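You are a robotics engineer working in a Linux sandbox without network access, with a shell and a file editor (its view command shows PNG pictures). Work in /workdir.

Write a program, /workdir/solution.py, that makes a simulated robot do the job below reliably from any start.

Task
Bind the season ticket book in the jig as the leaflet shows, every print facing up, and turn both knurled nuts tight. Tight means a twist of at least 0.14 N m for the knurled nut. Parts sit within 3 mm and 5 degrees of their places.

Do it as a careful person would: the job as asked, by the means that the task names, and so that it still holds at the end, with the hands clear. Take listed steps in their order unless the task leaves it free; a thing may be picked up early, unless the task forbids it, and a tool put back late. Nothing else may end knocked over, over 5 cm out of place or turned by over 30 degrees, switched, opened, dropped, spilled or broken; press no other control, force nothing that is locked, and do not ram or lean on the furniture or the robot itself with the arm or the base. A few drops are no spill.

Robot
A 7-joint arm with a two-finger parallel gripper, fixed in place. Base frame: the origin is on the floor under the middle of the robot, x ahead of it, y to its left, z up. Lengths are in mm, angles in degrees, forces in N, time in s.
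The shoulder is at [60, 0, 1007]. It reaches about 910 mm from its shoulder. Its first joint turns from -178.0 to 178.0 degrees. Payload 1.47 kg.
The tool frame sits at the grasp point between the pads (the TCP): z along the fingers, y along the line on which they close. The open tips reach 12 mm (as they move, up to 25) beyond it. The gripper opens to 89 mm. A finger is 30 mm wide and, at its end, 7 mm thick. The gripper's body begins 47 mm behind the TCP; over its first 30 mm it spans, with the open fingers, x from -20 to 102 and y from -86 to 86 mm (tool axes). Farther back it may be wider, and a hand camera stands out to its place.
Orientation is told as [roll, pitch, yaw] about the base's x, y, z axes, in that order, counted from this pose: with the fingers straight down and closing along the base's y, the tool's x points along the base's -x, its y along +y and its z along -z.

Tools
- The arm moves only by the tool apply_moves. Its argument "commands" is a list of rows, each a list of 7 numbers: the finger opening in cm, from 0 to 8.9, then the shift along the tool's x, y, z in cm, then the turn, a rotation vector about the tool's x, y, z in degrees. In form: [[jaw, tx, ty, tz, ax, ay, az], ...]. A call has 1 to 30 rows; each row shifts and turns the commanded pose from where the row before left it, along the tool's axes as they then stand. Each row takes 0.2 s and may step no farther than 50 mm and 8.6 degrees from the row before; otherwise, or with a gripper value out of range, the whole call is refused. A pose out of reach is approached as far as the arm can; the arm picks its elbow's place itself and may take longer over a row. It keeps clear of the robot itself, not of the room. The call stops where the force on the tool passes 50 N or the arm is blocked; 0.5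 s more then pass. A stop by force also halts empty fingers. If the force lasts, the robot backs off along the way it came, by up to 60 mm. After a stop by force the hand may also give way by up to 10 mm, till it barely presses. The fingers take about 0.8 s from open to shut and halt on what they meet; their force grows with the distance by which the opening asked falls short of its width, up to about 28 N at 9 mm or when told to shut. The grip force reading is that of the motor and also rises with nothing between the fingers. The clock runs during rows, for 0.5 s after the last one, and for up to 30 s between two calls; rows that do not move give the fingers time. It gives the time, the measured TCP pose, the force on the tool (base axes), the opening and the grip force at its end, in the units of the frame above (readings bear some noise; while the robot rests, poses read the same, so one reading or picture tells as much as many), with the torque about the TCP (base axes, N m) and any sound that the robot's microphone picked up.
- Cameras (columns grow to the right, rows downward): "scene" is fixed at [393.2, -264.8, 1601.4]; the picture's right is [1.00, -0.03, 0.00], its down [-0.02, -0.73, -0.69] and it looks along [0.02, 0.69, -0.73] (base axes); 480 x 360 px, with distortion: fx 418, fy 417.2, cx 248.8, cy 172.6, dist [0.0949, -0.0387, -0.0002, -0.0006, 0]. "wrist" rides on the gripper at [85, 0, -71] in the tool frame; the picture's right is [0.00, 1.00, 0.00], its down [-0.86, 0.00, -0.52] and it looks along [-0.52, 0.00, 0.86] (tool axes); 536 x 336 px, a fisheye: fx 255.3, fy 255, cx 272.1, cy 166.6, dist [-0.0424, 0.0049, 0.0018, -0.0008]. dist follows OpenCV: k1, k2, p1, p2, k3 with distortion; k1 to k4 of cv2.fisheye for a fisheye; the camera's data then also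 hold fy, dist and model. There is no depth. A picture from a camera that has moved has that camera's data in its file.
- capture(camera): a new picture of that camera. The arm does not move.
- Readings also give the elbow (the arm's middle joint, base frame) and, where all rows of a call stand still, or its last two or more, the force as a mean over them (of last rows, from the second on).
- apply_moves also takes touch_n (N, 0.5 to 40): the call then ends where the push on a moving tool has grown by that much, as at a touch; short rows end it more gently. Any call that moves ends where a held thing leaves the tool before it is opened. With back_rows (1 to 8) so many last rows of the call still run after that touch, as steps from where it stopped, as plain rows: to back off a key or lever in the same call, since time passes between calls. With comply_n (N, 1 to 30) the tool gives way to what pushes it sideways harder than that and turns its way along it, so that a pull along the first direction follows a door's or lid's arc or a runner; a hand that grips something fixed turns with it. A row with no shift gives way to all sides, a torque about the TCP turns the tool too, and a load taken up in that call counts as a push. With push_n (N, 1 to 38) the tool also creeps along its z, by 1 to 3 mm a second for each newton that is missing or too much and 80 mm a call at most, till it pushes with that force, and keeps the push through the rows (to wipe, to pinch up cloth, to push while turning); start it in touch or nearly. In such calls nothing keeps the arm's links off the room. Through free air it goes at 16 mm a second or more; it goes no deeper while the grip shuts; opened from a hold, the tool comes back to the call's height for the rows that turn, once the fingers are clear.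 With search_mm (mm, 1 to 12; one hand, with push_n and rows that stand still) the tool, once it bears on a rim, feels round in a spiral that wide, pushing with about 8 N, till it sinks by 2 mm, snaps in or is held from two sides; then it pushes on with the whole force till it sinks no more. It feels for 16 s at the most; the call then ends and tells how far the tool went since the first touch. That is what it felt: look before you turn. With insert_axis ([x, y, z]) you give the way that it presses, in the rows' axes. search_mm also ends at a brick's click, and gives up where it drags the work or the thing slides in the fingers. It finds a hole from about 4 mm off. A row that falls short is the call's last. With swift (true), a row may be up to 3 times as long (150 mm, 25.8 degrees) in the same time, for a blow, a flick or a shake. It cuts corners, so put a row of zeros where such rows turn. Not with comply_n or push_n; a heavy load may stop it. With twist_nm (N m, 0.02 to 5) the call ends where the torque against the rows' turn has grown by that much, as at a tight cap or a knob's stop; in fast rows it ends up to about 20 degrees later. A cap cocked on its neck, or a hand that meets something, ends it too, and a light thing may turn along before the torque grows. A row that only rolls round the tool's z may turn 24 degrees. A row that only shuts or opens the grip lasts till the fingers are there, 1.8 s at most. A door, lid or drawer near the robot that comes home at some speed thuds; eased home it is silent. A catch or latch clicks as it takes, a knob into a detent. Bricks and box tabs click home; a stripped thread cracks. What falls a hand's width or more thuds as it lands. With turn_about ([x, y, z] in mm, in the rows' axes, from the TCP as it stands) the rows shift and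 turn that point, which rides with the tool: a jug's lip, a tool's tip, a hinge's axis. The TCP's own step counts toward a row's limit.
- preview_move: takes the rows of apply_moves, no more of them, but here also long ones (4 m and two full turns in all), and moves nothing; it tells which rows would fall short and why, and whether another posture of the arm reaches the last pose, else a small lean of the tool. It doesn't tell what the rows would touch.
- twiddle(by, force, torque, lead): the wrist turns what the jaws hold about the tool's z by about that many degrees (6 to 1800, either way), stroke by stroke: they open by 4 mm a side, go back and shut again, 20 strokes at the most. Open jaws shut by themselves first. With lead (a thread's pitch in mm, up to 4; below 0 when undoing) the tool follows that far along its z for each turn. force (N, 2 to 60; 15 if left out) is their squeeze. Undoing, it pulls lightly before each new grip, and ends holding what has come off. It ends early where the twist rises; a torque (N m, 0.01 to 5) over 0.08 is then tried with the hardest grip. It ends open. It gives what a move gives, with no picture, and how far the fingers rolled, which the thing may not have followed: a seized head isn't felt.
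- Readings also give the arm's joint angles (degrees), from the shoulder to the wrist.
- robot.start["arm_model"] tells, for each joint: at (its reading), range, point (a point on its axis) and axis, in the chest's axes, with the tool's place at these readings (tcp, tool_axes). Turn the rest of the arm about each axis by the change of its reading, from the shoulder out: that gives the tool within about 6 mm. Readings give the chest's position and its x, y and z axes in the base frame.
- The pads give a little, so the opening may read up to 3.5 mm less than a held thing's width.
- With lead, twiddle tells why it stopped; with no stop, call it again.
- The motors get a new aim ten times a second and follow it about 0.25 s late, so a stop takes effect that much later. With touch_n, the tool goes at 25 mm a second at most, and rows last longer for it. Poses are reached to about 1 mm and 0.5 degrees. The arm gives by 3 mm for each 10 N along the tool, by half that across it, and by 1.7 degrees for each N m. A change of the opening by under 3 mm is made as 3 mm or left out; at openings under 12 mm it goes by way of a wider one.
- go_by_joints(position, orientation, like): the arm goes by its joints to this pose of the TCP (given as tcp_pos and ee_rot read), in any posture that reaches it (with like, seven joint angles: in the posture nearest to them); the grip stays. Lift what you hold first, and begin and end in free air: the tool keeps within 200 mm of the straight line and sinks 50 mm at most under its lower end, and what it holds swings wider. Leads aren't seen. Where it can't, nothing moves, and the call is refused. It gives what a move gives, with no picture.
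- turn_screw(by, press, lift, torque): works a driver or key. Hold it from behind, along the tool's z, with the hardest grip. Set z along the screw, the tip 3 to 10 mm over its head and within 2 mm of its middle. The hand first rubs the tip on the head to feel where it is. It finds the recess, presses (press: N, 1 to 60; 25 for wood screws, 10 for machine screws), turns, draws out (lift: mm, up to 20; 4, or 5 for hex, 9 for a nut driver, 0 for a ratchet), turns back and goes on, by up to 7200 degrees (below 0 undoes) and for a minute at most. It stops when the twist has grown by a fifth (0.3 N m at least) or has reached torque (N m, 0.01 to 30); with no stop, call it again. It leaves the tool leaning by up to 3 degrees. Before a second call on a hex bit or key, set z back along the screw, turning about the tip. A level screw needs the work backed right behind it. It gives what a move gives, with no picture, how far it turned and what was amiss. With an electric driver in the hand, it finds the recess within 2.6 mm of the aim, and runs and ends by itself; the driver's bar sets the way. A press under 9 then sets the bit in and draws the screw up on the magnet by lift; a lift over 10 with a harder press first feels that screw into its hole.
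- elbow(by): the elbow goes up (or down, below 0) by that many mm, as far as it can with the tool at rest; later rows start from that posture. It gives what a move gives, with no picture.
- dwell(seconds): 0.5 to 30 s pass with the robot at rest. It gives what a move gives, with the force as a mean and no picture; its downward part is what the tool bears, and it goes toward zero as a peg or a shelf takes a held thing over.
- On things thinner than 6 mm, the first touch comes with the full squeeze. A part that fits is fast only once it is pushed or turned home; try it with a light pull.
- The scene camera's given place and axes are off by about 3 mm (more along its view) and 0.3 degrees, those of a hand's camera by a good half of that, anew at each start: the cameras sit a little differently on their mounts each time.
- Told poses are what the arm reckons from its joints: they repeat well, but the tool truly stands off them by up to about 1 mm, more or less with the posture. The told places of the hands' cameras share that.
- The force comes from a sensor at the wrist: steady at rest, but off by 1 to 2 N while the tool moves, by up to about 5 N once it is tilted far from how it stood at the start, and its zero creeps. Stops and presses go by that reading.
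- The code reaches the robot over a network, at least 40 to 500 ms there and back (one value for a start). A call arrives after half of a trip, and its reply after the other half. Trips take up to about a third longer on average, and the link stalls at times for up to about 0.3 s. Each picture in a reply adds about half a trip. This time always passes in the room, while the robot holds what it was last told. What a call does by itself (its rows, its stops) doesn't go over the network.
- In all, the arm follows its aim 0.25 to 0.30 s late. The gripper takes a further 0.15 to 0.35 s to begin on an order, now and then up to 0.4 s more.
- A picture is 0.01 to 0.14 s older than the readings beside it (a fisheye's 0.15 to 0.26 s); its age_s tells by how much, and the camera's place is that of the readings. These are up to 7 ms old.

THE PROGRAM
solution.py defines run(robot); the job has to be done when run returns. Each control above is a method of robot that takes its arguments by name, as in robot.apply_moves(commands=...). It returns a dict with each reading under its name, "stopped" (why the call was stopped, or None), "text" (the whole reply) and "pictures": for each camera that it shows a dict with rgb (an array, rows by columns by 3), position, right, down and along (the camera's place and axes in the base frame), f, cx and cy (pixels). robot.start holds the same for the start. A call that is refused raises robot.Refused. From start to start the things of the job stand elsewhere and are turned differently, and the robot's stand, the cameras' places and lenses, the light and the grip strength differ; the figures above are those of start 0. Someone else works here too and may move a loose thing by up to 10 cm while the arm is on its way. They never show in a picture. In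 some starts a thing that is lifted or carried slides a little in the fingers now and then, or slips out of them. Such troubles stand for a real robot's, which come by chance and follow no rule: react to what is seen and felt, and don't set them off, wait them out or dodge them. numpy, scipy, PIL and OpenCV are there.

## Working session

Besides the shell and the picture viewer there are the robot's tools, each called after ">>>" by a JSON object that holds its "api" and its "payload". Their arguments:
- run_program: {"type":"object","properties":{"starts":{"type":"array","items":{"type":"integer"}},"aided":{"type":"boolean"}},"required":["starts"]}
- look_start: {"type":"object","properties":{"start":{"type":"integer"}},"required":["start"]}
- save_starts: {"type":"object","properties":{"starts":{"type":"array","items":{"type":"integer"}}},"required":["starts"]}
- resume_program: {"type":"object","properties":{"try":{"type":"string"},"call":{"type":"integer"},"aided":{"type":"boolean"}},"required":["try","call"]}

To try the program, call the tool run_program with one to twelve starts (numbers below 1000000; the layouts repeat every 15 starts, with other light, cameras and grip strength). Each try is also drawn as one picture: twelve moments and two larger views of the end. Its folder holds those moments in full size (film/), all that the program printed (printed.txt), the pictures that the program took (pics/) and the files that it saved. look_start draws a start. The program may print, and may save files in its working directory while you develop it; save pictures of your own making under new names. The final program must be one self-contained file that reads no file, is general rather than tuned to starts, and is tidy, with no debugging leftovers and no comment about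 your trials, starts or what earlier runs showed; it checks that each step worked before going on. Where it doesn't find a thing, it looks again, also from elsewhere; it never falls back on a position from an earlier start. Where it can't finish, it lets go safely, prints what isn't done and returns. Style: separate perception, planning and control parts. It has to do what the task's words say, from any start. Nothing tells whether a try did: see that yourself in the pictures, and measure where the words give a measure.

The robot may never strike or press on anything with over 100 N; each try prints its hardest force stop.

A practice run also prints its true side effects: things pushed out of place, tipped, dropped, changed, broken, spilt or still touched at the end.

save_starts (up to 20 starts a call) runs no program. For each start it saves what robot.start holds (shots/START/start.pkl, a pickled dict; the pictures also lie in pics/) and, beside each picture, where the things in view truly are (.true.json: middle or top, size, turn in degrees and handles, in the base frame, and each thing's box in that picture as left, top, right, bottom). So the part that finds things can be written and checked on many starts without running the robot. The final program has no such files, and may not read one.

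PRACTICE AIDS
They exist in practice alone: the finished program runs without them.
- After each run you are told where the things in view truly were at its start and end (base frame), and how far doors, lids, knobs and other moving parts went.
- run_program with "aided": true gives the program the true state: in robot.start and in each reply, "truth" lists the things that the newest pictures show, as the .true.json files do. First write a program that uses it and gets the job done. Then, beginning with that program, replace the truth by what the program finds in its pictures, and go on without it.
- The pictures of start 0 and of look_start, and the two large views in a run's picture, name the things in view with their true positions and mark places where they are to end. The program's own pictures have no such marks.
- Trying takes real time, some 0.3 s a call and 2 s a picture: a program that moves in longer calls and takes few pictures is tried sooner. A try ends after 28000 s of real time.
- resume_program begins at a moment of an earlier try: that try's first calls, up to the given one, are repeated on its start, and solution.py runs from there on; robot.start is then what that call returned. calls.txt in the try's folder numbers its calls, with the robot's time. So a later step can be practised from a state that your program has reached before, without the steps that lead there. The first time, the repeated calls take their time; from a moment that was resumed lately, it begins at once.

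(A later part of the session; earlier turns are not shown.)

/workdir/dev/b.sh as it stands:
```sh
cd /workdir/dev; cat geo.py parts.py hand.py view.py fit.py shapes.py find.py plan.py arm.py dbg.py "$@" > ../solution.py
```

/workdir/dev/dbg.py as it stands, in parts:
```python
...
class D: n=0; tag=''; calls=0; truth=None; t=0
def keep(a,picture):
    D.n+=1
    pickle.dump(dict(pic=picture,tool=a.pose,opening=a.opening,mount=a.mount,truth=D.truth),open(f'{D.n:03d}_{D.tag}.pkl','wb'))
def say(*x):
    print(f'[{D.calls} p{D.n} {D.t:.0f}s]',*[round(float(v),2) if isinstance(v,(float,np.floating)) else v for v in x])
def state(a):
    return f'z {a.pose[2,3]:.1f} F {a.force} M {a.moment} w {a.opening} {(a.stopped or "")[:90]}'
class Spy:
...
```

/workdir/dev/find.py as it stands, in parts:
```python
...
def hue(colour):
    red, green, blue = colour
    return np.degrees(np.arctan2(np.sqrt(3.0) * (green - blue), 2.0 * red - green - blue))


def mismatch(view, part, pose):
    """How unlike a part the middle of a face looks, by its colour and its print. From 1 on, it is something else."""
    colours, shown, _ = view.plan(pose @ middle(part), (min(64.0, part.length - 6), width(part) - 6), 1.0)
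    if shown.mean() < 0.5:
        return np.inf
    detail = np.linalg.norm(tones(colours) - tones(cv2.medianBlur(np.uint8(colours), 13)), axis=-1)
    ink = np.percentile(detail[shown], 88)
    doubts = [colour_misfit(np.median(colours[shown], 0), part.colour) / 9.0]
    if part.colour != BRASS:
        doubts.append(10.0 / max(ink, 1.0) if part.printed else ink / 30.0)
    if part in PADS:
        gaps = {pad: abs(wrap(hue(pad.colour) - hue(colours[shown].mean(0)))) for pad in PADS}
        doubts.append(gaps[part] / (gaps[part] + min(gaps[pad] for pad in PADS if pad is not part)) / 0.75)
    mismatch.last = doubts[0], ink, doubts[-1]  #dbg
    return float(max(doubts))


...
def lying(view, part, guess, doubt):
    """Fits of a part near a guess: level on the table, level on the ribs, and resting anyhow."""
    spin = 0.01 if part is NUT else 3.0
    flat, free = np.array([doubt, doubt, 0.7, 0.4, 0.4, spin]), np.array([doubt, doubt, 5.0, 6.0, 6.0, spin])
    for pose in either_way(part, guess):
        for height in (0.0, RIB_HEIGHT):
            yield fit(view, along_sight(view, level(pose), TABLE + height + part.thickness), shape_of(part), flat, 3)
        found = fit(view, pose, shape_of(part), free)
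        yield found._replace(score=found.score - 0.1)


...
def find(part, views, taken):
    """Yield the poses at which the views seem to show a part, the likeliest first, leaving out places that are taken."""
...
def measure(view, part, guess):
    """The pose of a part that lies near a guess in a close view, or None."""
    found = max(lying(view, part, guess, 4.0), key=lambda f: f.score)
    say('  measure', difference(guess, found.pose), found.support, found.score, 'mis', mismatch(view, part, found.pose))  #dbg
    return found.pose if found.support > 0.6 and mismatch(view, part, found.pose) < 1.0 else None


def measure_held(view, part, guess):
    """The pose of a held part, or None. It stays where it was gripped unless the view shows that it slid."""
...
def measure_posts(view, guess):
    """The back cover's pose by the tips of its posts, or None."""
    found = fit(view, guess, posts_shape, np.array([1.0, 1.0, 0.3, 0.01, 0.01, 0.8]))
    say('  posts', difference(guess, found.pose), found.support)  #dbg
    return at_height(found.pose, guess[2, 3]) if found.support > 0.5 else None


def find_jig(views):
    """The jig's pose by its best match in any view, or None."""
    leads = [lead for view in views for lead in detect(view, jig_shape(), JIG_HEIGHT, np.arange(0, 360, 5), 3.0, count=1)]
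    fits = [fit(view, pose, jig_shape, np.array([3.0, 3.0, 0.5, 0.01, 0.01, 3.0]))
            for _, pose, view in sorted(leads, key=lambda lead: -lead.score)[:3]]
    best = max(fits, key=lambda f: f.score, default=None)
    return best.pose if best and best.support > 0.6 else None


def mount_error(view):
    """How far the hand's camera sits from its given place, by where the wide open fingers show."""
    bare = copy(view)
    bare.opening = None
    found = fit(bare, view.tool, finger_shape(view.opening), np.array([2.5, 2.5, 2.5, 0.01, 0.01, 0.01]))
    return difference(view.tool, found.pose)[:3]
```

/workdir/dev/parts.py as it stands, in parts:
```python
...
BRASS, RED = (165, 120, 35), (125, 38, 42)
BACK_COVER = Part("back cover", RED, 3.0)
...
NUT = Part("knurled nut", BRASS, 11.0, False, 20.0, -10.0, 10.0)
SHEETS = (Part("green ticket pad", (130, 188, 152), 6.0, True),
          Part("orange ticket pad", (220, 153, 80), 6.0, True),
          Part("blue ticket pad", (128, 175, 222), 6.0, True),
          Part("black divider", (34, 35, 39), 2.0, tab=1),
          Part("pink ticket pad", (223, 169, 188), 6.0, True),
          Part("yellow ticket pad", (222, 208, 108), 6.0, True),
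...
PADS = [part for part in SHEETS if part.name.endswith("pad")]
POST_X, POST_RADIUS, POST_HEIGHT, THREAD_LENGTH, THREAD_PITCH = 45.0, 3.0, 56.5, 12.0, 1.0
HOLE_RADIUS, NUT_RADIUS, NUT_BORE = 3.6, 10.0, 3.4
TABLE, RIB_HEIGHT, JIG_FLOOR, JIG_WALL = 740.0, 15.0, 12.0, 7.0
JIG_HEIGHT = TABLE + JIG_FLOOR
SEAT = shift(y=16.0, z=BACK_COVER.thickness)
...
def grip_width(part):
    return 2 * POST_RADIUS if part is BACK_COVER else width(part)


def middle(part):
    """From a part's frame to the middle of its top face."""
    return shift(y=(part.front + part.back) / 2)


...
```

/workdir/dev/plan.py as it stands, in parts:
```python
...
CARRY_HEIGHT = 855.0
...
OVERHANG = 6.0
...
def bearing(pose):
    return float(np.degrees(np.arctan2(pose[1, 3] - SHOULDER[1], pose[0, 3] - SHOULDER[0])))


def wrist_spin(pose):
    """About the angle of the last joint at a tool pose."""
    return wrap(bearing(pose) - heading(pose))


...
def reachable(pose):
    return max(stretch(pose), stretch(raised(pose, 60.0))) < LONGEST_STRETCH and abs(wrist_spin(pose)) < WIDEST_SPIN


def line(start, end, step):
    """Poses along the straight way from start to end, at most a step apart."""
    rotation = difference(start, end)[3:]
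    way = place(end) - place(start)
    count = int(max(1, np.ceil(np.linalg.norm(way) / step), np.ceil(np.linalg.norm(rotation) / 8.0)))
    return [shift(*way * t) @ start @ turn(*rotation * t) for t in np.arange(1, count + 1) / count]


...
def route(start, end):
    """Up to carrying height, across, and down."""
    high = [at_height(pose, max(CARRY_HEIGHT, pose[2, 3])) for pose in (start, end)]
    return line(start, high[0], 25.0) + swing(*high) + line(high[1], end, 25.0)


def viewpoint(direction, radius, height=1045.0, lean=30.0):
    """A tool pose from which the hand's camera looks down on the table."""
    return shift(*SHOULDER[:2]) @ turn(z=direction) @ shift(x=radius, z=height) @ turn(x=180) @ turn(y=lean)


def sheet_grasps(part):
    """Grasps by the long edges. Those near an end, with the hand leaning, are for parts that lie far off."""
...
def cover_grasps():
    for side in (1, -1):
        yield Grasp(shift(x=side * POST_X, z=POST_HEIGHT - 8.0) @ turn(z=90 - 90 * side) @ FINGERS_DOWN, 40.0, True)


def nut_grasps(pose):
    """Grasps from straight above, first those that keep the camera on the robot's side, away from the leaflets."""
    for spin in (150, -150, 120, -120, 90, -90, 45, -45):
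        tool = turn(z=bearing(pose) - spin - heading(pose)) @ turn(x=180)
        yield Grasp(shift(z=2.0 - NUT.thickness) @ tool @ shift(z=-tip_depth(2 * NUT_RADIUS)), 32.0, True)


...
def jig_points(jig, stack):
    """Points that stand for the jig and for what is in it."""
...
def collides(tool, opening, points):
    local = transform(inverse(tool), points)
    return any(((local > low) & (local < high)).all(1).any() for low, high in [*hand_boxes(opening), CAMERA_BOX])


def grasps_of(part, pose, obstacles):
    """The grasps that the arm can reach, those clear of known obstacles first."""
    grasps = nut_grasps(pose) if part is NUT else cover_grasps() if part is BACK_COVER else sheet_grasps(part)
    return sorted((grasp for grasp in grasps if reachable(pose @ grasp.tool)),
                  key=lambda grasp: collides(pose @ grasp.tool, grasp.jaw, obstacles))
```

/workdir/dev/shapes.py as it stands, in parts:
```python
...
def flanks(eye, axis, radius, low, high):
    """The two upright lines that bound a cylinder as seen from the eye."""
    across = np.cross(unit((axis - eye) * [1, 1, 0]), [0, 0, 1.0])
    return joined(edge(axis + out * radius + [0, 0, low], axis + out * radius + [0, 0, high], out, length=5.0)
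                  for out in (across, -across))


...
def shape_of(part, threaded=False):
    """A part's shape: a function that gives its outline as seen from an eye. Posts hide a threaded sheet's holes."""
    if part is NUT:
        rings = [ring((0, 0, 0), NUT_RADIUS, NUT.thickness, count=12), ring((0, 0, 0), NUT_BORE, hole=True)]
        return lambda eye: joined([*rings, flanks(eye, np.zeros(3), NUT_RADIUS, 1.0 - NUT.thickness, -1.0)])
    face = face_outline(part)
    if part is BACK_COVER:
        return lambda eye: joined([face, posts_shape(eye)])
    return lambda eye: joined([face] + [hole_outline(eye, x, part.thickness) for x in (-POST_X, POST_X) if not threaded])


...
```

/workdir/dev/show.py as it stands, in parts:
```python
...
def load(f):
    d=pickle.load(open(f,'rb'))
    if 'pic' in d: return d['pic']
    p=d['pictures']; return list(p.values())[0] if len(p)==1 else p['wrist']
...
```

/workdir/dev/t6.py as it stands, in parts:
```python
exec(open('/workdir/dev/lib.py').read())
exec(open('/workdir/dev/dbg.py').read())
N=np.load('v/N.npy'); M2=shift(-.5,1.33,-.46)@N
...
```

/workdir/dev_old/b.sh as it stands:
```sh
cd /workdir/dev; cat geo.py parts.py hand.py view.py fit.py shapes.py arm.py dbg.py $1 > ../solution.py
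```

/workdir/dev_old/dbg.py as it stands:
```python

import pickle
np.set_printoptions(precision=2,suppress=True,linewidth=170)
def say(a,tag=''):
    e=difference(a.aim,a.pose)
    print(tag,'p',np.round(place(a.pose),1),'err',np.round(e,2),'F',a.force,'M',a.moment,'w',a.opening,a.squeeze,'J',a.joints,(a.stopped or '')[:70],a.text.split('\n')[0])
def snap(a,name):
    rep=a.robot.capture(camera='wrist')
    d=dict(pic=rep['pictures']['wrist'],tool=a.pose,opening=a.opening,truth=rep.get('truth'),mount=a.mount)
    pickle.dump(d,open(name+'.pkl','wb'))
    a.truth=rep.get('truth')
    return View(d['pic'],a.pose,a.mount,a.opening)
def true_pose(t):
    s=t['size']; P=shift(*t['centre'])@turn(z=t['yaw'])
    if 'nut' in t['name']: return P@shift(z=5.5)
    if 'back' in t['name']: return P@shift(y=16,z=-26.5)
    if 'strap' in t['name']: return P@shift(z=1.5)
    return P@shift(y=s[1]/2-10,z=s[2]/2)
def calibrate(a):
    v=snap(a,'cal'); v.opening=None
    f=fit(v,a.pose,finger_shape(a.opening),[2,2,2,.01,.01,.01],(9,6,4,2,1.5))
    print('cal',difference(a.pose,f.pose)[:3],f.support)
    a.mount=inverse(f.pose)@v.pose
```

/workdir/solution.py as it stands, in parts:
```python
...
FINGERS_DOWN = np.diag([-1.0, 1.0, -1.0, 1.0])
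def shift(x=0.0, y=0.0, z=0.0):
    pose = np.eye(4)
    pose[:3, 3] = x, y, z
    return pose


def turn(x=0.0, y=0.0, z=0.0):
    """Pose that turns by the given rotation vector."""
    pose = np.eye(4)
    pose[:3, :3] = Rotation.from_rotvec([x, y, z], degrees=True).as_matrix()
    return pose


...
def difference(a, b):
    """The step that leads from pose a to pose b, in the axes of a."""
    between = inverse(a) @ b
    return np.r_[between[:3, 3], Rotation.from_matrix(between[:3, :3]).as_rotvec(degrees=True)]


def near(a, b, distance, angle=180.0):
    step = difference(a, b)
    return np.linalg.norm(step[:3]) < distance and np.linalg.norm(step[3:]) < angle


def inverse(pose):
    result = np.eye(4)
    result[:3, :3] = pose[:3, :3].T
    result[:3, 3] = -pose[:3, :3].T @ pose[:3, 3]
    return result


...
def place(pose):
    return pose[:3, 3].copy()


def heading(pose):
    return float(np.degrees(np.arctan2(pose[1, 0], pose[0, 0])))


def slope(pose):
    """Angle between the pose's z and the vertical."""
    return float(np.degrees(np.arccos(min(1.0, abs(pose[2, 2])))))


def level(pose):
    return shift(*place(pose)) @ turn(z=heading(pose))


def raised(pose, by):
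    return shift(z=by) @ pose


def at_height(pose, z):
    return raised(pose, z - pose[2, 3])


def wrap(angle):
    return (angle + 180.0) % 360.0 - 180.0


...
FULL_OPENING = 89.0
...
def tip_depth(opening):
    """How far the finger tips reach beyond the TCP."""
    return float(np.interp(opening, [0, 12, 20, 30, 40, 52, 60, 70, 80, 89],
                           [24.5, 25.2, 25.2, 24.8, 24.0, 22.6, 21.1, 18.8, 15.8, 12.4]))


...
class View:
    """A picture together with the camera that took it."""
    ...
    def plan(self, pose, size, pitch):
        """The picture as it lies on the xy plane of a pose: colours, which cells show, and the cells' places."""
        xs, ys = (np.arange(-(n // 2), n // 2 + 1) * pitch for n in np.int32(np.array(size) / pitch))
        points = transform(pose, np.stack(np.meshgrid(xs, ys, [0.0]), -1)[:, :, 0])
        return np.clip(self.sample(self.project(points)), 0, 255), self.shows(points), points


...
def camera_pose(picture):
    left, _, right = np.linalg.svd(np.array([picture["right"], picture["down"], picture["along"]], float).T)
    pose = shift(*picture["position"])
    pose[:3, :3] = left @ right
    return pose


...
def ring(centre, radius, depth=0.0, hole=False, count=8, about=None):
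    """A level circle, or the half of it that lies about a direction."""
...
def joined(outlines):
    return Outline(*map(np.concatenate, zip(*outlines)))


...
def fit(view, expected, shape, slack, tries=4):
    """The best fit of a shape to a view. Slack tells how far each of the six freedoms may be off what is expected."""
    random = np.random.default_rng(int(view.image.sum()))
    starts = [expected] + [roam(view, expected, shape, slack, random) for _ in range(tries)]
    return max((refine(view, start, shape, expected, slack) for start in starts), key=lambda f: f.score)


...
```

```bash
cd /workdir/dev; python3 - <<'EOF'
import re
def sub(f,a,b,n=1):
    s=open(f).read(); assert s.count(a)>=1,(f,a); open(f,'w').write(s.replace(a,b,n))
sub('parts.py','HOLE_RADIUS, NUT_RADIUS, NUT_BORE = 3.6, 10.0, 3.4','HOLE_RADIUS, NUT_RADIUS, NUT_BORE = 3.6, 10.0, 3.1')
sub('shapes.py','''        rings = [ring((0, 0, 0), NUT_RADIUS, NUT.thickness, count=12), ring((0, 0, 0), NUT_BORE, hole=True)]
        return lambda eye: joined([*rings, flanks(eye, np.zeros(3), NUT_RADIUS, 1.0 - NUT.thickness, -1.0)])''',
'''        rings = [ring((0, 0, -1), NUT_RADIUS, NUT.thickness - 2, count=12), ring((0, 0, 0), NUT_BORE, hole=True)]
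        return lambda eye: joined([*rings, flanks(eye, np.zeros(3), NUT_RADIUS, 1.5 - NUT.thickness, -1.5)])''')
sub('find.py','''    if part in PADS:
''','''    if part.colour == RED:
        doubts.append(abs(wrap(hue(np.median(colours[shown], 0)) - hue(RED))) / 15.0)
    if part in PADS:
''')
sub('find.py','''    spin = 0.01 if part is NUT else 3.0
    flat, free = np.array([doubt, doubt, 0.7, 0.4, 0.4, spin]), np.array([doubt, doubt, 5.0, 6.0, 6.0, spin])''',
'''    tilt, spin = (1.0, 0.01) if part is NUT else (6.0, 3.0)
    flat, free = np.array([doubt, doubt, 0.7, 0.4, 0.4, spin]), np.array([doubt, doubt, 5.0, tilt, tilt, spin])''')
sub('find.py','''    if part is NUT:
        slid = (2.0, 0.3, 2.0, 0.5, 4.0, 0.01)
    elif part is BACK_COVER:''','''    if part is BACK_COVER:''')
sub('find.py','''def find_jig(views):''','''def measure_cover(view, seat):
    """The pose of the back cover if it lies in the jig, or None."""
    found = fit(view, seat, shape_of(BACK_COVER), np.array([1.5, 1.5, 1.0, 0.3, 0.3, 1.5]))
    say('  seated', difference(seat, found.pose), found.support)  #dbg
    return at_height(level(found.pose), seat[2, 3]) if found.support > 0.5 and near(seat, found.pose, 4.5, 3.5) else None


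def find_jig(views):''')
EOF
cat > arm.py <<'EOF'

# ---------------------------------------------------------------------------------------------------------------
# Control
# ---------------------------------------------------------------------------------------------------------------

ATTEMPTS = 6
TIGHT = 0.2


class Trouble(Exception):
    """A step has not worked out."""


class Arm:
    """Moves the tool to poses of the base frame and keeps track of the pose last commanded."""

    def __init__(self, robot):
        self.robot = robot
        self.aim = np.eye(4)
        self.read(robot.start)
        self.mount = inverse(self.pose) @ camera_pose(robot.start["pictures"]["wrist"])
        self.jaw = FULL_OPENING

    def read(self, reply):
        self.pose = shift(*reply["tcp_pos"])
        self.pose[:3, :3] = Rotation.from_euler("xyz", reply["ee_rot"], degrees=True).as_matrix()
        self.pose = self.pose @ FINGERS_DOWN
        self.opening = float(reply["grip_width"])
        self.stopped = reply.get("stopped") or ""
        self.reply = reply  #dbg
        if self.stopped or not near(self.aim, self.pose, 1.8, 0.9):
            self.aim = self.pose

    def call(self, control, **arguments):
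        """Use one of the robot's controls. Returns whether nothing stopped it."""
        try:
            self.read(control(**arguments))
        except self.robot.Refused as refusal:
            self.aim = self.pose
            raise Trouble(f"a move was refused: {refusal}") from None
        return not self.stopped

    def look(self):
        picture = self.robot.capture(camera="wrist")["pictures"]["wrist"]
        keep(self, picture)  #dbg
        return View(picture, self.pose, self.mount, self.opening)

    def follow(self, path, rest=1, **options):
        """Run through closely spaced poses. Returns whether nothing stopped the tool."""
        poses = [self.aim, *path] + [path[-1]] * rest
        steps = [difference(a, b) for a, b in zip(poses, poses[1:])]
        rows = [[self.jaw / 10, *(step[:3] / 10).tolist(), *step[3:].tolist()] for step in steps]
        for first in range(0, len(rows), 30):
            self.aim = poses[min(first + 30, len(rows))]
            if not self.call(self.robot.apply_moves, commands=rows[first:first + 30], **options):
                return False
        return True

    def move(self, target, step=25.0, rest=1, **options):
        return self.follow(line(self.aim, target, step), rest, **options)

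    def travel(self, target):
        if not self.follow(route(self.aim, target), rest=2):
            raise Trouble("the arm was stopped on its way: " + self.stopped)

    def rise(self, height=CARRY_HEIGHT):
        self.move(at_height(self.aim, max(self.aim[2, 3], height)), step=15.0)

    def settle(self, target):
        """Go to a pose in free air as exactly as the arm can."""
        self.move(target, step=15.0)
        for _ in range(3):
            if near(self.pose, target, 0.3, 0.25):
                break
            self.aim = self.pose
            self.move(target)

    def lower(self, by, touch=3.0, step=4.0):
        """Go straight down till something is touched. Returns whether the way was free."""
        return self.move(raised(self.aim, -by), step, touch_n=touch)

    def feel(self, radius=2.0):
        """Push lightly and circle, so that what is held finds its way over a rim. Returns whether it did."""
        self.follow([self.aim], push_n=4.0, search_mm=radius)
        return "sank" in self.stopped

    def press(self, target):
        """Press lightly with the shut fingers on what lies about a pose. Returns the height of their tips."""
        self.rise()
        self.jaw = 0.0
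        self.travel(at_height(target, CARRY_HEIGHT))
        self.lower(CARRY_HEIGHT - tip_depth(0.0) - target[2, 3] + 3.0)
        self.follow([self.aim], rest=4, push_n=6.0)
        return self.pose[2, 3] - tip_depth(0.0)

    def grip(self, jaw):
        self.jaw = float(jaw)
        self.follow([self.aim])

    def twist(self, by):
        """Turn a nut on its thread. Returns whether it has come tight."""
        self.call(self.robot.twiddle, by=by, force=15.0, torque=TIGHT, lead=THREAD_PITCH * np.sign(by).item())
        self.aim, self.jaw = self.pose, self.opening
        return "rose to the torque asked" in self.stopped

    def reposture(self, target):
        """Go to a pose in the plain posture: elbow up, the arm in one upright plane."""
        like = [bearing(target), 10.0, 0.0, 100.0, 0.0, 70.0, wrist_spin(target)]
        angles = Rotation.from_matrix((target @ FINGERS_DOWN)[:3, :3]).as_euler("xyz", degrees=True)
        self.aim = target
        self.call(self.robot.go_by_joints, position=place(target).tolist(), orientation=angles.tolist(), like=like)
EOF
python3 - <<'EOF'
s=open('/workdir/dev/dbg.py').read()
s=s.replace('''    return f'z {a.pose[2,3]:.1f} F {a.force} M {a.moment} w {a.opening} {(a.stopped or "")[:90]}\'''','''    r=a.reply
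    return f'z {a.pose[2,3]:.1f} F {r["wrist_force"]} w {a.opening} J {np.int32(r["joint angles"])} {a.stopped.replace("stopped in ","").split("; the commanded")[0].replace("the force on the tool changed by as much as was asked","touch")[:150]}\'''')
open('/workdir/dev/dbg.py','w').write(s)
EOF
cat > job.py <<'EOF'


class Job:
    """Binds the book, step by step."""

    def __init__(self, robot):
        self.arm = Arm(robot)
        scene = camera_pose(robot.start["pictures"]["scene"])
        self.ahead = bearing(scene @ shift(z=(TABLE - scene[2, 3]) / scene[2, 2]))
        self.views, self.emptied, self.spare = [], [], []
        self.surveys = 0
        self.jig = self.posts = self.stack = self.top = None
        self.part = self.held = None

    # Looking

    def survey(self):
        """Look over the table from above, each time from somewhat different places."""
        D.tag = 'survey'  #dbg
        aside, inward = ((0, 0), (10, 40), (-10, 20))[self.surveys % 3]
        self.surveys += 1
        self.arm.jaw = FULL_OPENING
        self.views, self.emptied = [], []
        for direction, radius in ((-32, 560), (0, 560), (32, 560), (32, 440), (0, 440), (-32, 440)):
            self.arm.travel(viewpoint(self.ahead + aside + direction, radius - inward))
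            self.views.append(self.arm.look())

    def look_at_jig(self, jig):
        D.tag = 'jig'  #dbg
        self.arm.travel(jig @ shift(x=20, z=100) @ FINGERS_DOWN)
        return self.arm.look()

    def locate(self, part, choice):
        """Find a part and measure it from close above. Returns its pose and the grasp to take it by."""
        for again in range(3):
            if again or not self.views:
                self.survey()
            for guess in islice(find(part, self.views, self.emptied), 3):
                say(part.name, 'lead', place(guess @ middle(part)), heading(guess), slope(guess), np.array(find.last))  #dbg
                found = self.close_in(part, guess, choice)
                if found:
                    return found
        raise Trouble(f"the {part.name} was not found within reach")

    def close_in(self, part, guess, choice):
        """Hover over a part until two views agree on its pose. Returns that pose and a grasp, or None."""
        D.tag = part.name.split()[0]  #dbg
        for _ in range(3):
            grasps = grasps_of(part, guess, jig_points(self.jig, self.stack))
            if not grasps:
                return None
            grasp = grasps[choice % len(grasps)]
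            self.arm.jaw = grasp.jaw
            self.arm.travel(hover(part, guess @ grasp.tool))
            pose = measure(self.arm.look(), part, guess)
            if pose is None:
                return None
            if near(guess, pose, 8.0, 8.0):
                return pose, grasp
            guess = pose
        return None

    def look_at_held(self):
        """Measure where the held part is in the hand. Returns the view."""
        view = self.arm.look()
        pose = measure_held(view, self.part, self.arm.pose @ self.held)
        if pose is None or not self.holding():
            raise Trouble(f"the {self.part.name} is not in the hand as it should be")
        self.held = inverse(self.arm.pose) @ pose
        return view

    # Taking and putting down

    def holding(self):
        return self.part is not None and abs(self.arm.opening - grip_width(self.part)) < 3.5

    def tool_for(self, pose):
        """The tool pose that puts the held part at a pose."""
        return pose @ inverse(self.held)

    def take(self, part, pose, grasp):
        arm, target = self.arm, pose @ grasp.tool
        arm.settle(target @ shift(z=-36.0 if part is BACK_COVER else -16.0))
        if not arm.move(target, step=4.0, touch_n=3.0):
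            short = difference(arm.pose, target)[2]
            say('  short', short, state(arm))  #dbg
            growth = tip_depth(grip_width(part)) - tip_depth(grasp.jaw)
            if short + growth > OVERHANG + max(0.5 * part.thickness, 1.5):
                raise Trouble(f"something is in the way of the fingers at the {part.name}")
            arm.move(arm.pose @ shift(z=-growth - 0.2))
        arm.grip(0.0)
        self.part, self.held = part, inverse(arm.pose) @ pose
        say('  grip', state(arm))  #dbg
        if not (self.holding() and arm.move(raised(arm.aim, 25.0), step=10.0) and self.holding()):
            raise Trouble(f"the {part.name} did not come up with the hand")
        self.emptied.append(place(pose @ middle(part)))
        if grasp.direct and part in SHEETS and abs(pose[2, 3] - part.thickness - TABLE - RIB_HEIGHT) < 3.0:
            self.spare.append(at_height(level(pose @ middle(part)), TABLE + RIB_HEIGHT))

    def fetch(self, part, choice):
        """Get a part into the hand. One that lies too far off for an upright grasp is first brought nearer."""
        pose, grasp = self.locate(part, choice)
        self.take(part, pose, grasp)
        if not grasp.direct:
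            self.look_at_held()
            found = self.close_in(part, self.put_aside(), 0)
            if not found:
                raise Trouble(f"the {part.name} is not where it was put")
            self.take(part, *found)

    def put_aside(self):
        """Lay the held part on a free place. Returns its pose there."""
        part = self.part
        if part in SHEETS and self.spare:
            spot = self.spare[0]
        else:
            spot = at_height(self.jig @ shift(y=-110.0), TABLE)
        poses = [spot @ turn(z=angle) @ shift(z=part.thickness) @ inverse(middle(part)) for angle in (0, 180)]
        pose = min(poses, key=lambda p: (not reachable(self.tool_for(p)), abs(wrap(heading(self.tool_for(p)) - heading(self.arm.pose)))))
        self.arm.travel(self.tool_for(raised(pose, 20.0)))
        self.arm.lower(22.0)
        say('  put aside', difference(pose, self.arm.pose @ self.held), state(self.arm))  #dbg
        self.release()
        return pose

    def release(self):
        self.arm.grip(grip_width(self.part) + 12.0)
        self.part = None

    def recover(self):
        """Get the hand empty and clear after a step that went wrong."""
        self.arm.rise()
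        if self.holding():
            self.put_aside()
            self.arm.rise()
        self.part, self.views = None, []

    # The jig and the back cover

    def find_jig(self, choice):
        """Get the first views, correct the camera's mount by them, and measure the jig."""
        self.arm.reposture(viewpoint(self.ahead - 32, 450, 1060, 0))
        self.survey()
        self.arm.mount = shift(*-np.median([mount_error(view) for view in self.views], 0)) @ self.arm.mount
        for view in self.views:
            view.pose = view.tool @ self.arm.mount
        guess = find_jig(self.views)
        self.jig = None if guess is None else measure_jig(self.look_at_jig(guess), guess)
        if self.jig is None:
            raise Trouble("the jig was not found")

    def seat_cover(self, choice):
        arm, seat = self.arm, self.jig @ SEAT
        self.stack = None
        self.fetch(BACK_COVER, choice)
        arm.travel(self.tool_for(raised(seat, 16.0)))
        self.look_at_held()
        arm.settle(self.tool_for(raised(seat, 11.0)))
        arm.lower(13.0, step=1.5)
        say('  cover at', difference(seat, arm.pose @ self.held), state(arm))  #dbg
        if (arm.pose @ self.held)[2, 3] > seat[2, 3] + 3.0:
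            arm.feel()
            say('  felt', difference(seat, arm.pose @ self.held), state(arm))  #dbg
        self.release()
        self.posts = measure_cover(self.look_at_jig(self.jig), seat)
        if self.posts is not None:
            self.stack = 0.0
            self.top = self.tamp()
        if self.posts is None or self.top > seat[2, 3] + 3.0:
            raise Trouble("the back cover does not lie in the jig")

    # The sheets

    def thread(self):
        """Bring the held sheet down over the posts, as far as the finger tips let it go."""
        arm, part = self.arm, self.part
        over = shift(z=POST_HEIGHT + part.thickness + 4.0)
        arm.travel(self.tool_for(self.posts @ shift(y=-35.0) @ over))
        posts = measure_posts(self.look_at_held(), self.posts)
        if posts is not None:
            self.posts = posts
        arm.settle(self.tool_for(self.posts @ over))
        floor = self.posts[2, 3] + self.stack

        def room():
            tips = arm.pose[2, 3] - tip_depth(arm.opening)
            return min(tips, (arm.pose @ self.held)[2, 3] - part.thickness) - floor

        for _ in range(3):
            before = room()
            arm.lower(before + 2.0)
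            say('  lower: room', room(), 'below tips', self.posts[2, 3] + POST_HEIGHT - (arm.pose @ self.held)[2, 3] + part.thickness, state(arm))  #dbg
            if room() > 2.0 and self.holding():
                arm.feel()
                say('  feel: room', room(), difference(self.posts, arm.pose @ self.held)[:2], state(arm))  #dbg
            if room() < 2.0 or not self.holding():
                return True
            if room() > before - 1.5:
                break
        return False

    def tamp(self):
        """Press the book down lightly between its posts. Returns the height of its top."""
        top = self.arm.press(self.posts @ shift(z=self.stack) @ FINGERS_DOWN)
        say('  tamp', top - self.posts[2, 3] - self.stack, state(self.arm))  #dbg
        return top

    def add_sheet(self, part, choice):
        arm = self.arm
        self.fetch(part, choice // 2)
        if not any(self.thread() for _ in range(3)):
            raise Trouble(f"the {part.name} does not go over the posts")
        self.release()
        arm.move(at_height(arm.aim, CARRY_HEIGHT), rest=2)  #dbg
        view, rest = arm.look(), self.posts @ shift(z=self.stack + part.thickness)  #dbg
        found = fit(view, rest, shape_of(part, True), np.array([1.0, 1.0, 2.0, 2.0, 2.0, 1.0]))  #dbg
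        say('  placed', difference(rest, found.pose), found.support, mismatch(view, part, found.pose))  #dbg
        top = self.tamp()
        say('  grew', top - self.top - part.thickness)  #dbg
        for _ in range(3):
            if top - self.top - part.thickness > 0.8:
                arm.feel()
                say('  felt', difference(self.posts, arm.pose)[:3], state(arm))  #dbg
                top = self.tamp()
                say('  grew', top - self.top - part.thickness)  #dbg
        if not -1.0 < top - self.top - part.thickness < 1.5:
            raise Trouble(f"the {part.name} does not lie on the book")
        self.top, self.stack = top, self.stack + part.thickness

    # The nuts

    def at_post(self, x, tips):
        """The tool pose on a post's axis with the finger tips at a height over the strap."""
        return self.posts @ shift(x=x, z=self.stack + tips + tip_depth(2 * NUT_RADIUS)) @ FINGERS_DOWN

    def has_nut(self, x):
        """Close the fingers round a post to tell whether there is a nut on it."""
        arm = self.arm
        arm.jaw = 2 * NUT_RADIUS + 12.0
        arm.travel(self.at_post(x, 25.0))
        arm.move(self.at_post(x, 3.5), step=4.0, touch_n=3.0)
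        arm.grip(2 * NUT_RADIUS - 8.0)
        found = abs(arm.opening - 2 * NUT_RADIUS) < 3.5
        arm.grip(2 * NUT_RADIUS + 12.0)
        return found

    def start_nut(self, x, choice):
        """Set a nut on a post and give it its first turns."""
        arm = self.arm
        self.fetch(NUT, choice)
        tip = POST_HEIGHT - self.stack
        for _ in range(3):
            arm.travel(self.at_post(x, tip + 10.0))
            arm.settle(self.at_post(x, tip + 8.0))
            arm.lower(12.0, touch=2.0, step=1.5)
            say('  touch', difference(self.at_post(x, tip + 2), arm.pose), state(arm))  #dbg
            sank = self.holding() and arm.feel(4.0)
            say('  felt', difference(self.at_post(x, tip + 2), arm.pose), state(arm))  #dbg
            if not self.holding():
                break
            if sank:
                arm.move(at_height(self.at_post(x, 0.0), arm.aim[2, 3]))
                arm.twist(360)
                say('  twist', difference(self.at_post(x, 3.5), arm.pose), state(arm))  #dbg
                self.part = None
                return
        raise Trouble("the nut does not go onto the post")

    def add_nut(self, x, choice):
        arm = self.arm
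        if not (choice and self.has_nut(x)):
            self.start_nut(x, choice)
        for _ in range(12):
            arm.move(self.at_post(x, 3.5) @ turn(z=heading(self.posts) + 180 - heading(arm.aim)))
            tight = arm.twist(720)
            say('  twist', difference(self.at_post(x, 3.5), arm.pose), arm.reply.get('fingers rolled'), arm.reply.get('strokes'), state(arm))  #dbg
            if tight:
                break
        else:
            raise Trouble("the nut does not come tight")
        arm.look()  #dbg
        height = arm.press(self.posts @ shift(x=x, z=self.stack + NUT.thickness) @ FINGERS_DOWN) - self.top
        say('  nut top', height, state(arm))  #dbg
        if abs(height - NUT.thickness) > 2.0:
            raise Trouble("the nut does not sit on the strap")

    # The whole job

    def steps(self):
        """What is to be done, in order: each step's name, its method and that method's arguments."""
        return [("find the jig", self.find_jig), ("lay the back cover into the jig", self.seat_cover),
                *((f"put on the {part.name}", self.add_sheet, part) for part in SHEETS),
                ("tighten the first nut", self.add_nut, -POST_X), ("tighten the second nut", self.add_nut, POST_X)]

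    def attempt(self, step, *arguments):
        """Do a step, and begin it anew if it goes wrong. Returns what kept it from being done, or None."""
        for choice in range(ATTEMPTS):
            try:
                if choice:
                    self.recover()
                return step(*arguments, choice)
            except Trouble as trouble:
                say('TROUBLE', trouble, state(self.arm))  #dbg
                reason = str(trouble)
        return reason

    def leave(self):
        """Put down whatever is still held and lift the open hand clear."""
        try:
            self.recover()
            self.arm.jaw = FULL_OPENING
            self.arm.rise(1000.0)
        except Trouble as trouble:
            print(f"The hand could not be cleared: {trouble}.")


def run(robot):
    robot = Spy(robot)  #dbg
    job = Job(robot)
    steps = job.steps()
    for index, (_, step, *arguments) in enumerate(steps):
        reason = job.attempt(step, *arguments)
        if reason:
            print(f"Stopped, because {reason}. Not done: {', '.join(name for name, *_ in steps[index:])}.")
            break
    else:
        print("The book is bound and both nuts are tight.")
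    job.leave()
    job.arm.look()  #dbg
EOF
python3 - <<'EOF'
def sub(f,a,b,n=1):
    s=open(f).read(); assert s.count(a)>=1,(f,a); open(f,'w').write(s.replace(a,b,n))
sub('/workdir/dev/find.py','''def mount_error(view):''','''def measure_jig(view, guess):
    """The jig's pose in a close view, or None."""
    found = fit(view, guess, jig_shape, np.array([2.0, 2.0, 0.5, 0.01, 0.01, 1.0]))
    say('jig', place(found.pose), heading(found.pose), found.support)  #dbg
    return at_height(found.pose, JIG_HEIGHT) if found.support > 0.55 else None


def mount_error(view):''')
sub('/workdir/dev/plan.py','''def grasps_of(part, pose, obstacles):
    """The grasps that the arm can reach, those clear of known obstacles first."""
    grasps = nut_grasps(pose) if part is NUT else cover_grasps() if part is BACK_COVER else sheet_grasps(part)
    return sorted((grasp for grasp in grasps if reachable(pose @ grasp.tool)),
                  key=lambda grasp: collides(pose @ grasp.tool, grasp.jaw, obstacles))''','''def hover(part, tool):
    """Where the tool waits and looks before it goes down to a grasp."""
    return raised(tool, 58.0 if part is BACK_COVER else 45.0)


def grasps_of(part, pose, obstacles):
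    """The grasps that the arm can reach and hover over, those clear of known obstacles first."""
    grasps = nut_grasps(pose) if part is NUT else cover_grasps() if part is BACK_COVER else sheet_grasps(part)
    grasps = [grasp for grasp in grasps if reachable(pose @ grasp.tool)
              and not collides(hover(part, pose @ grasp.tool), grasp.jaw, obstacles)]
    return sorted(grasps, key=lambda grasp: collides(pose @ grasp.tool, grasp.jaw, obstacles))''')
EOF
cat > e20.py <<'EOF'

def run(robot):
    robot=Spy(robot)
    robot.start['pictures']['scene']=robot.capture(camera='scene')['pictures']['scene']
    job=Job(robot)
    job.arm.mount=np.array(MOUNT)
    job.jig=shift(395.79,396.46,752)@turn(z=-45.08)
    job.posts=shift(407.7,407.6,755)@turn(z=-45.1); job.stack=46.0; job.top=825.4-24.5
    job.arm.jaw=0
    say(state(job.arm))
    job.arm.rise()
    for x in (-45,45): print(job.attempt(job.add_nut,x))
    job.leave()
EOF
python3 -c "
import pickle
print('MOUNT=',pickle.load(open('/workdir/runs/026_start16/047_knurled.pkl','rb'))['mount'].tolist())" >> e20.py; sh b.sh job.py e20.py; python3 -c "
exec(open('/workdir/solution.py').read()); print(sum(p.thickness for p in SHEETS))"
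```

```text
46.0
```

>>> {"api": "resume_program", "payload": {"try": "026_start16", "call": 268}}

```text
start 16: the program ran to its end; ended at 1111 s after 79 calls; force stops 0; side effects: none; picture: runs/029_start16/film.png
truly, at the start (base frame, mm): back cover middle [228.0, 526.0, 785.0], turned -36.0 degrees; green ticket pad middle [530.0, 242.0, 758.0], turned -46.0 degrees; orange ticket pad middle [39.0, 555.0, 758.0], turned -36.0 degrees; blue ticket pad middle [710.0, 179.0, 758.0], turned -46.0 degrees; black divider middle [582.0, 56.0, 756.0], turned -46.0 degrees; pink ticket pad middle [141.0, 696.0, 758.0], turned -36.0 degrees; yellow ticket pad middle [467.0, 181.0, 758.0], turned -46.0 degrees; purple ticket pad middle [178.0, 455.0, 758.0], turned -36.0 degrees; white divider middle [88.0, 622.0, 756.0], turned -36.0 degrees; front cover middle [647.0, 119.0, 756.0], turned -46.0 degrees; binding strap middle [279.0, 597.0, 756.0], turned -36.0 degrees; knurled nut middle [336.0, 297.0, 745.0], turned 147.0 degrees; knurled nut middle [313.0, 333.0, 745.0], turned -130.0 degrees; ribbed board middle [589.0, 180.0, 747.0], turned -46.0 degrees; box leaflet middle [715.0, 397.0, 873.0], turned 135.0 degrees
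truly, at the end (base frame, mm): back cover middle [396.0, 396.0, 782.0], turned -45.0 degrees; green ticket pad middle [396.0, 396.0, 759.0], turned -45.0 degrees; orange ticket pad middle [397.0, 396.0, 765.0], turned -45.0 degrees; blue ticket pad middle [397.0, 396.0, 771.0], turned -45.0 degrees; black divider middle [395.0, 393.0, 775.0], turned -45.0 degrees; pink ticket pad middle [397.0, 396.0, 779.0], turned -45.0 degrees; yellow ticket pad middle [397.0, 396.0, 785.0], turned -45.0 degrees; purple ticket pad middle [397.0, 396.0, 791.0], turned -45.0 degrees; white divider middle [395.0, 393.0, 795.0], turned -45.0 degrees; front cover middle [396.0, 396.0, 797.0], turned -44.0 degrees; binding strap middle [408.0, 408.0, 800.0], turned 135.0 degrees; knurled nut middle [376.0, 439.0, 807.0], turned 6.0 degrees; knurled nut middle [440.0, 376.0, 807.0], turned 82.0 degrees; box leaflet middle [715.0, 397.0, 873.0], turned 135.0 degrees; ribbed board middle [589.0, 180.0, 747.0], turned -46.0 degrees; ticket book leaflet middle [386.0, 731.0, 873.0], turned -43.0 degrees
truly, parts that move: teal box right side turns from 90 (shut) to 0 (open) degrees: 0 at the start, 0 to 0 on the way, 0 at the end; teal box right lid wing turns from 90 (shut) to 0 (open) degrees: 0 at the start, 0 to 0 on the way, 0 at the end
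7 658s]   measure [ 0.68 -0.87  0.06 -0.28  0.01 -0.  ] 0.89 1.59 mis 0.14
[22 p7 668s]   grip z 767.2 F [-0.3, -0.2, -0.3] w 19.5 J [ -4  17  49 141 -26  30 169] 
[30 p7 688s]   touch [-0.17  0.06  0.7  -0.2  -0.1   0.1 ] z 838.0 F [-0.4, 0.1, -0.8] w 19.5 J [ -3  50  72 106 -53  65 -46] row 6: touch
[31 p7 693s]   felt [-0.17 -1.78  3.7  -0.7   0.2   0.1 ] z 835.0 F [-0.4, 1.4, 0.0] w 19.5 J [ -4  49  71 107 -53  64 -46] row 2: it sank and bears again, or is held from two sides
[33 p7 714s]   twist [   0.82    0.06   -4.      0.31    0.16 -180.  ] z 833.7 F [-0.6, 0.3, -0.3] w 29.6 J [ 32  24  24 109 -13  48 108] 
[35 p7 764s]   twist [   1.1    -0.22    1.3     0.47   -0.   -180.  ] 720.0 5 z 828.4 F [-0.6, 0.2, -0.4] w 29.6 J [ 45  23  10 110  -6  46 103] 
[37 p7 814s]   twist [  0.96  -0.36   1.1    0.     1.1  179.7 ] 720.0 5 z 828.6 F [-0.4, 0.6, -0.5] w 29.6 J [ 48  23   6 111  -3  45 101] 
[39 p7 851s]   twist [  0.26   0.35   1.4    0.14  -0.46 146.7 ] 370.0 4 z 828.3 F [-0.2, 0.7, -0.7] w 29.6 J [ 44  23  11 109  -6  47  70] the twist at the wrist rose to the torque asked for
[44 p8 864s]   nut top 11.7 z 837.1 F [-1.6, -2.3, 5.6] w 0.0 J [ 23  26  34 109 -19  49 -67] 
None
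[44 p8 864s] knurled nut lead [313.19 332.73 750.93] -44.92 0.09 [1.21 0.88 1.55]
[47 p9 876s]   measure [-0.69 -0.75  0.6   0.04  0.12  0.  ] 0.93 1.62 mis 0.12
[53 p9 886s]   grip z 768.2 F [-0.2, 0.5, -0.5] w 20.0 J [ 39  12  13 139  -5  28 154] 
[61 p9 906s]   touch [-0.68  0.22 -0.7   0.1  -0.2  -0.2 ] z 839.4 F [-0.3, 0.3, 0.0] w 20.0 J [ 17  24  30 111 -16  48 -79] row 6: touch
[62 p9 917s]   felt [ 0.66  0.29  3.1   0.    0.2  -0.3 ] z 835.6 F [0.0, 0.8, -0.1] w 20.0 J [ 16  24  30 111 -15  48 -79] row 2: it sank and bears again, or is held from two sides
[64 p9 938s]   twist [   0.45    0.08   -5.2    -0.      0.63 -179.6 ] z 834.9 F [0.0, 0.2, -0.5] w 30.7 J [ 42  21   2 111  -1  47  91] 
[66 p9 1002s]   twist [  0.1   -0.13   2.7    0.06   0.09 -71.1 ] 720.0 8 z 827.0 F [-0.5, -0.1, -1.0] w 29.6 J [ 92  34 -53 110  35  53 175] 
[68 p9 1062s]   twist [  0.1    0.01   2.4   -0.48   0.34 109.3 ] 720.0 6 z 827.3 F [-0.3, -0.2, -0.7] w 30.7 J [ 46  21  -1 112   0  44  18] 
[70 p9 1090s]   twist [   0.17   -0.2     1.2     0.11    0.45 -139.3 ] 301.0 4 z 828.5 F [-0.5, -0.2, -1.1] w 30.7 J [ 64  23 -21 111  12  47 122] the twist at the wrist rose to the torque asked for
[76 p10 1106s]   nut top 11.7 z 837.1 F [-1.8, -0.9, 5.3] w 0.0 J [ 34  21  10 111  -5  46 -86] 
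None
```

```bash
cd /workdir/dev; python3 - <<'EOF'
def sub(f,a,b,n=1):
    s=open(f).read(); assert s.count(a)>=1,(f,a); open(f,'w').write(s.replace(a,b,n))
sub('dbg.py','''    print(f'[{D.calls} p{D.n} {D.t:.0f}s]',*[round(float(v),2) if isinstance(v,(float,np.floating)) else v for v in x])''',
'''    x=[f'[{D.calls} p{D.n} {D.t:.0f}s]',*[round(float(v),2) if isinstance(v,(float,np.floating)) else v for v in x]]
    with open('log.txt','a') as f: print(*x,file=f)
    if x[1]=='TROUBLE': print(*x[:3])''')
sub('job.py','''            arm.move(self.at_post(x, 3.5) @ turn(z=heading(self.posts) + 180 - heading(arm.aim)))
''','''            arm.move(shift(*place(self.at_post(x, 3.5))) @ turn(z=heading(arm.aim)) @ turn(x=180))
''')
EOF
sh b.sh job.py
```

```text
(no output)
```

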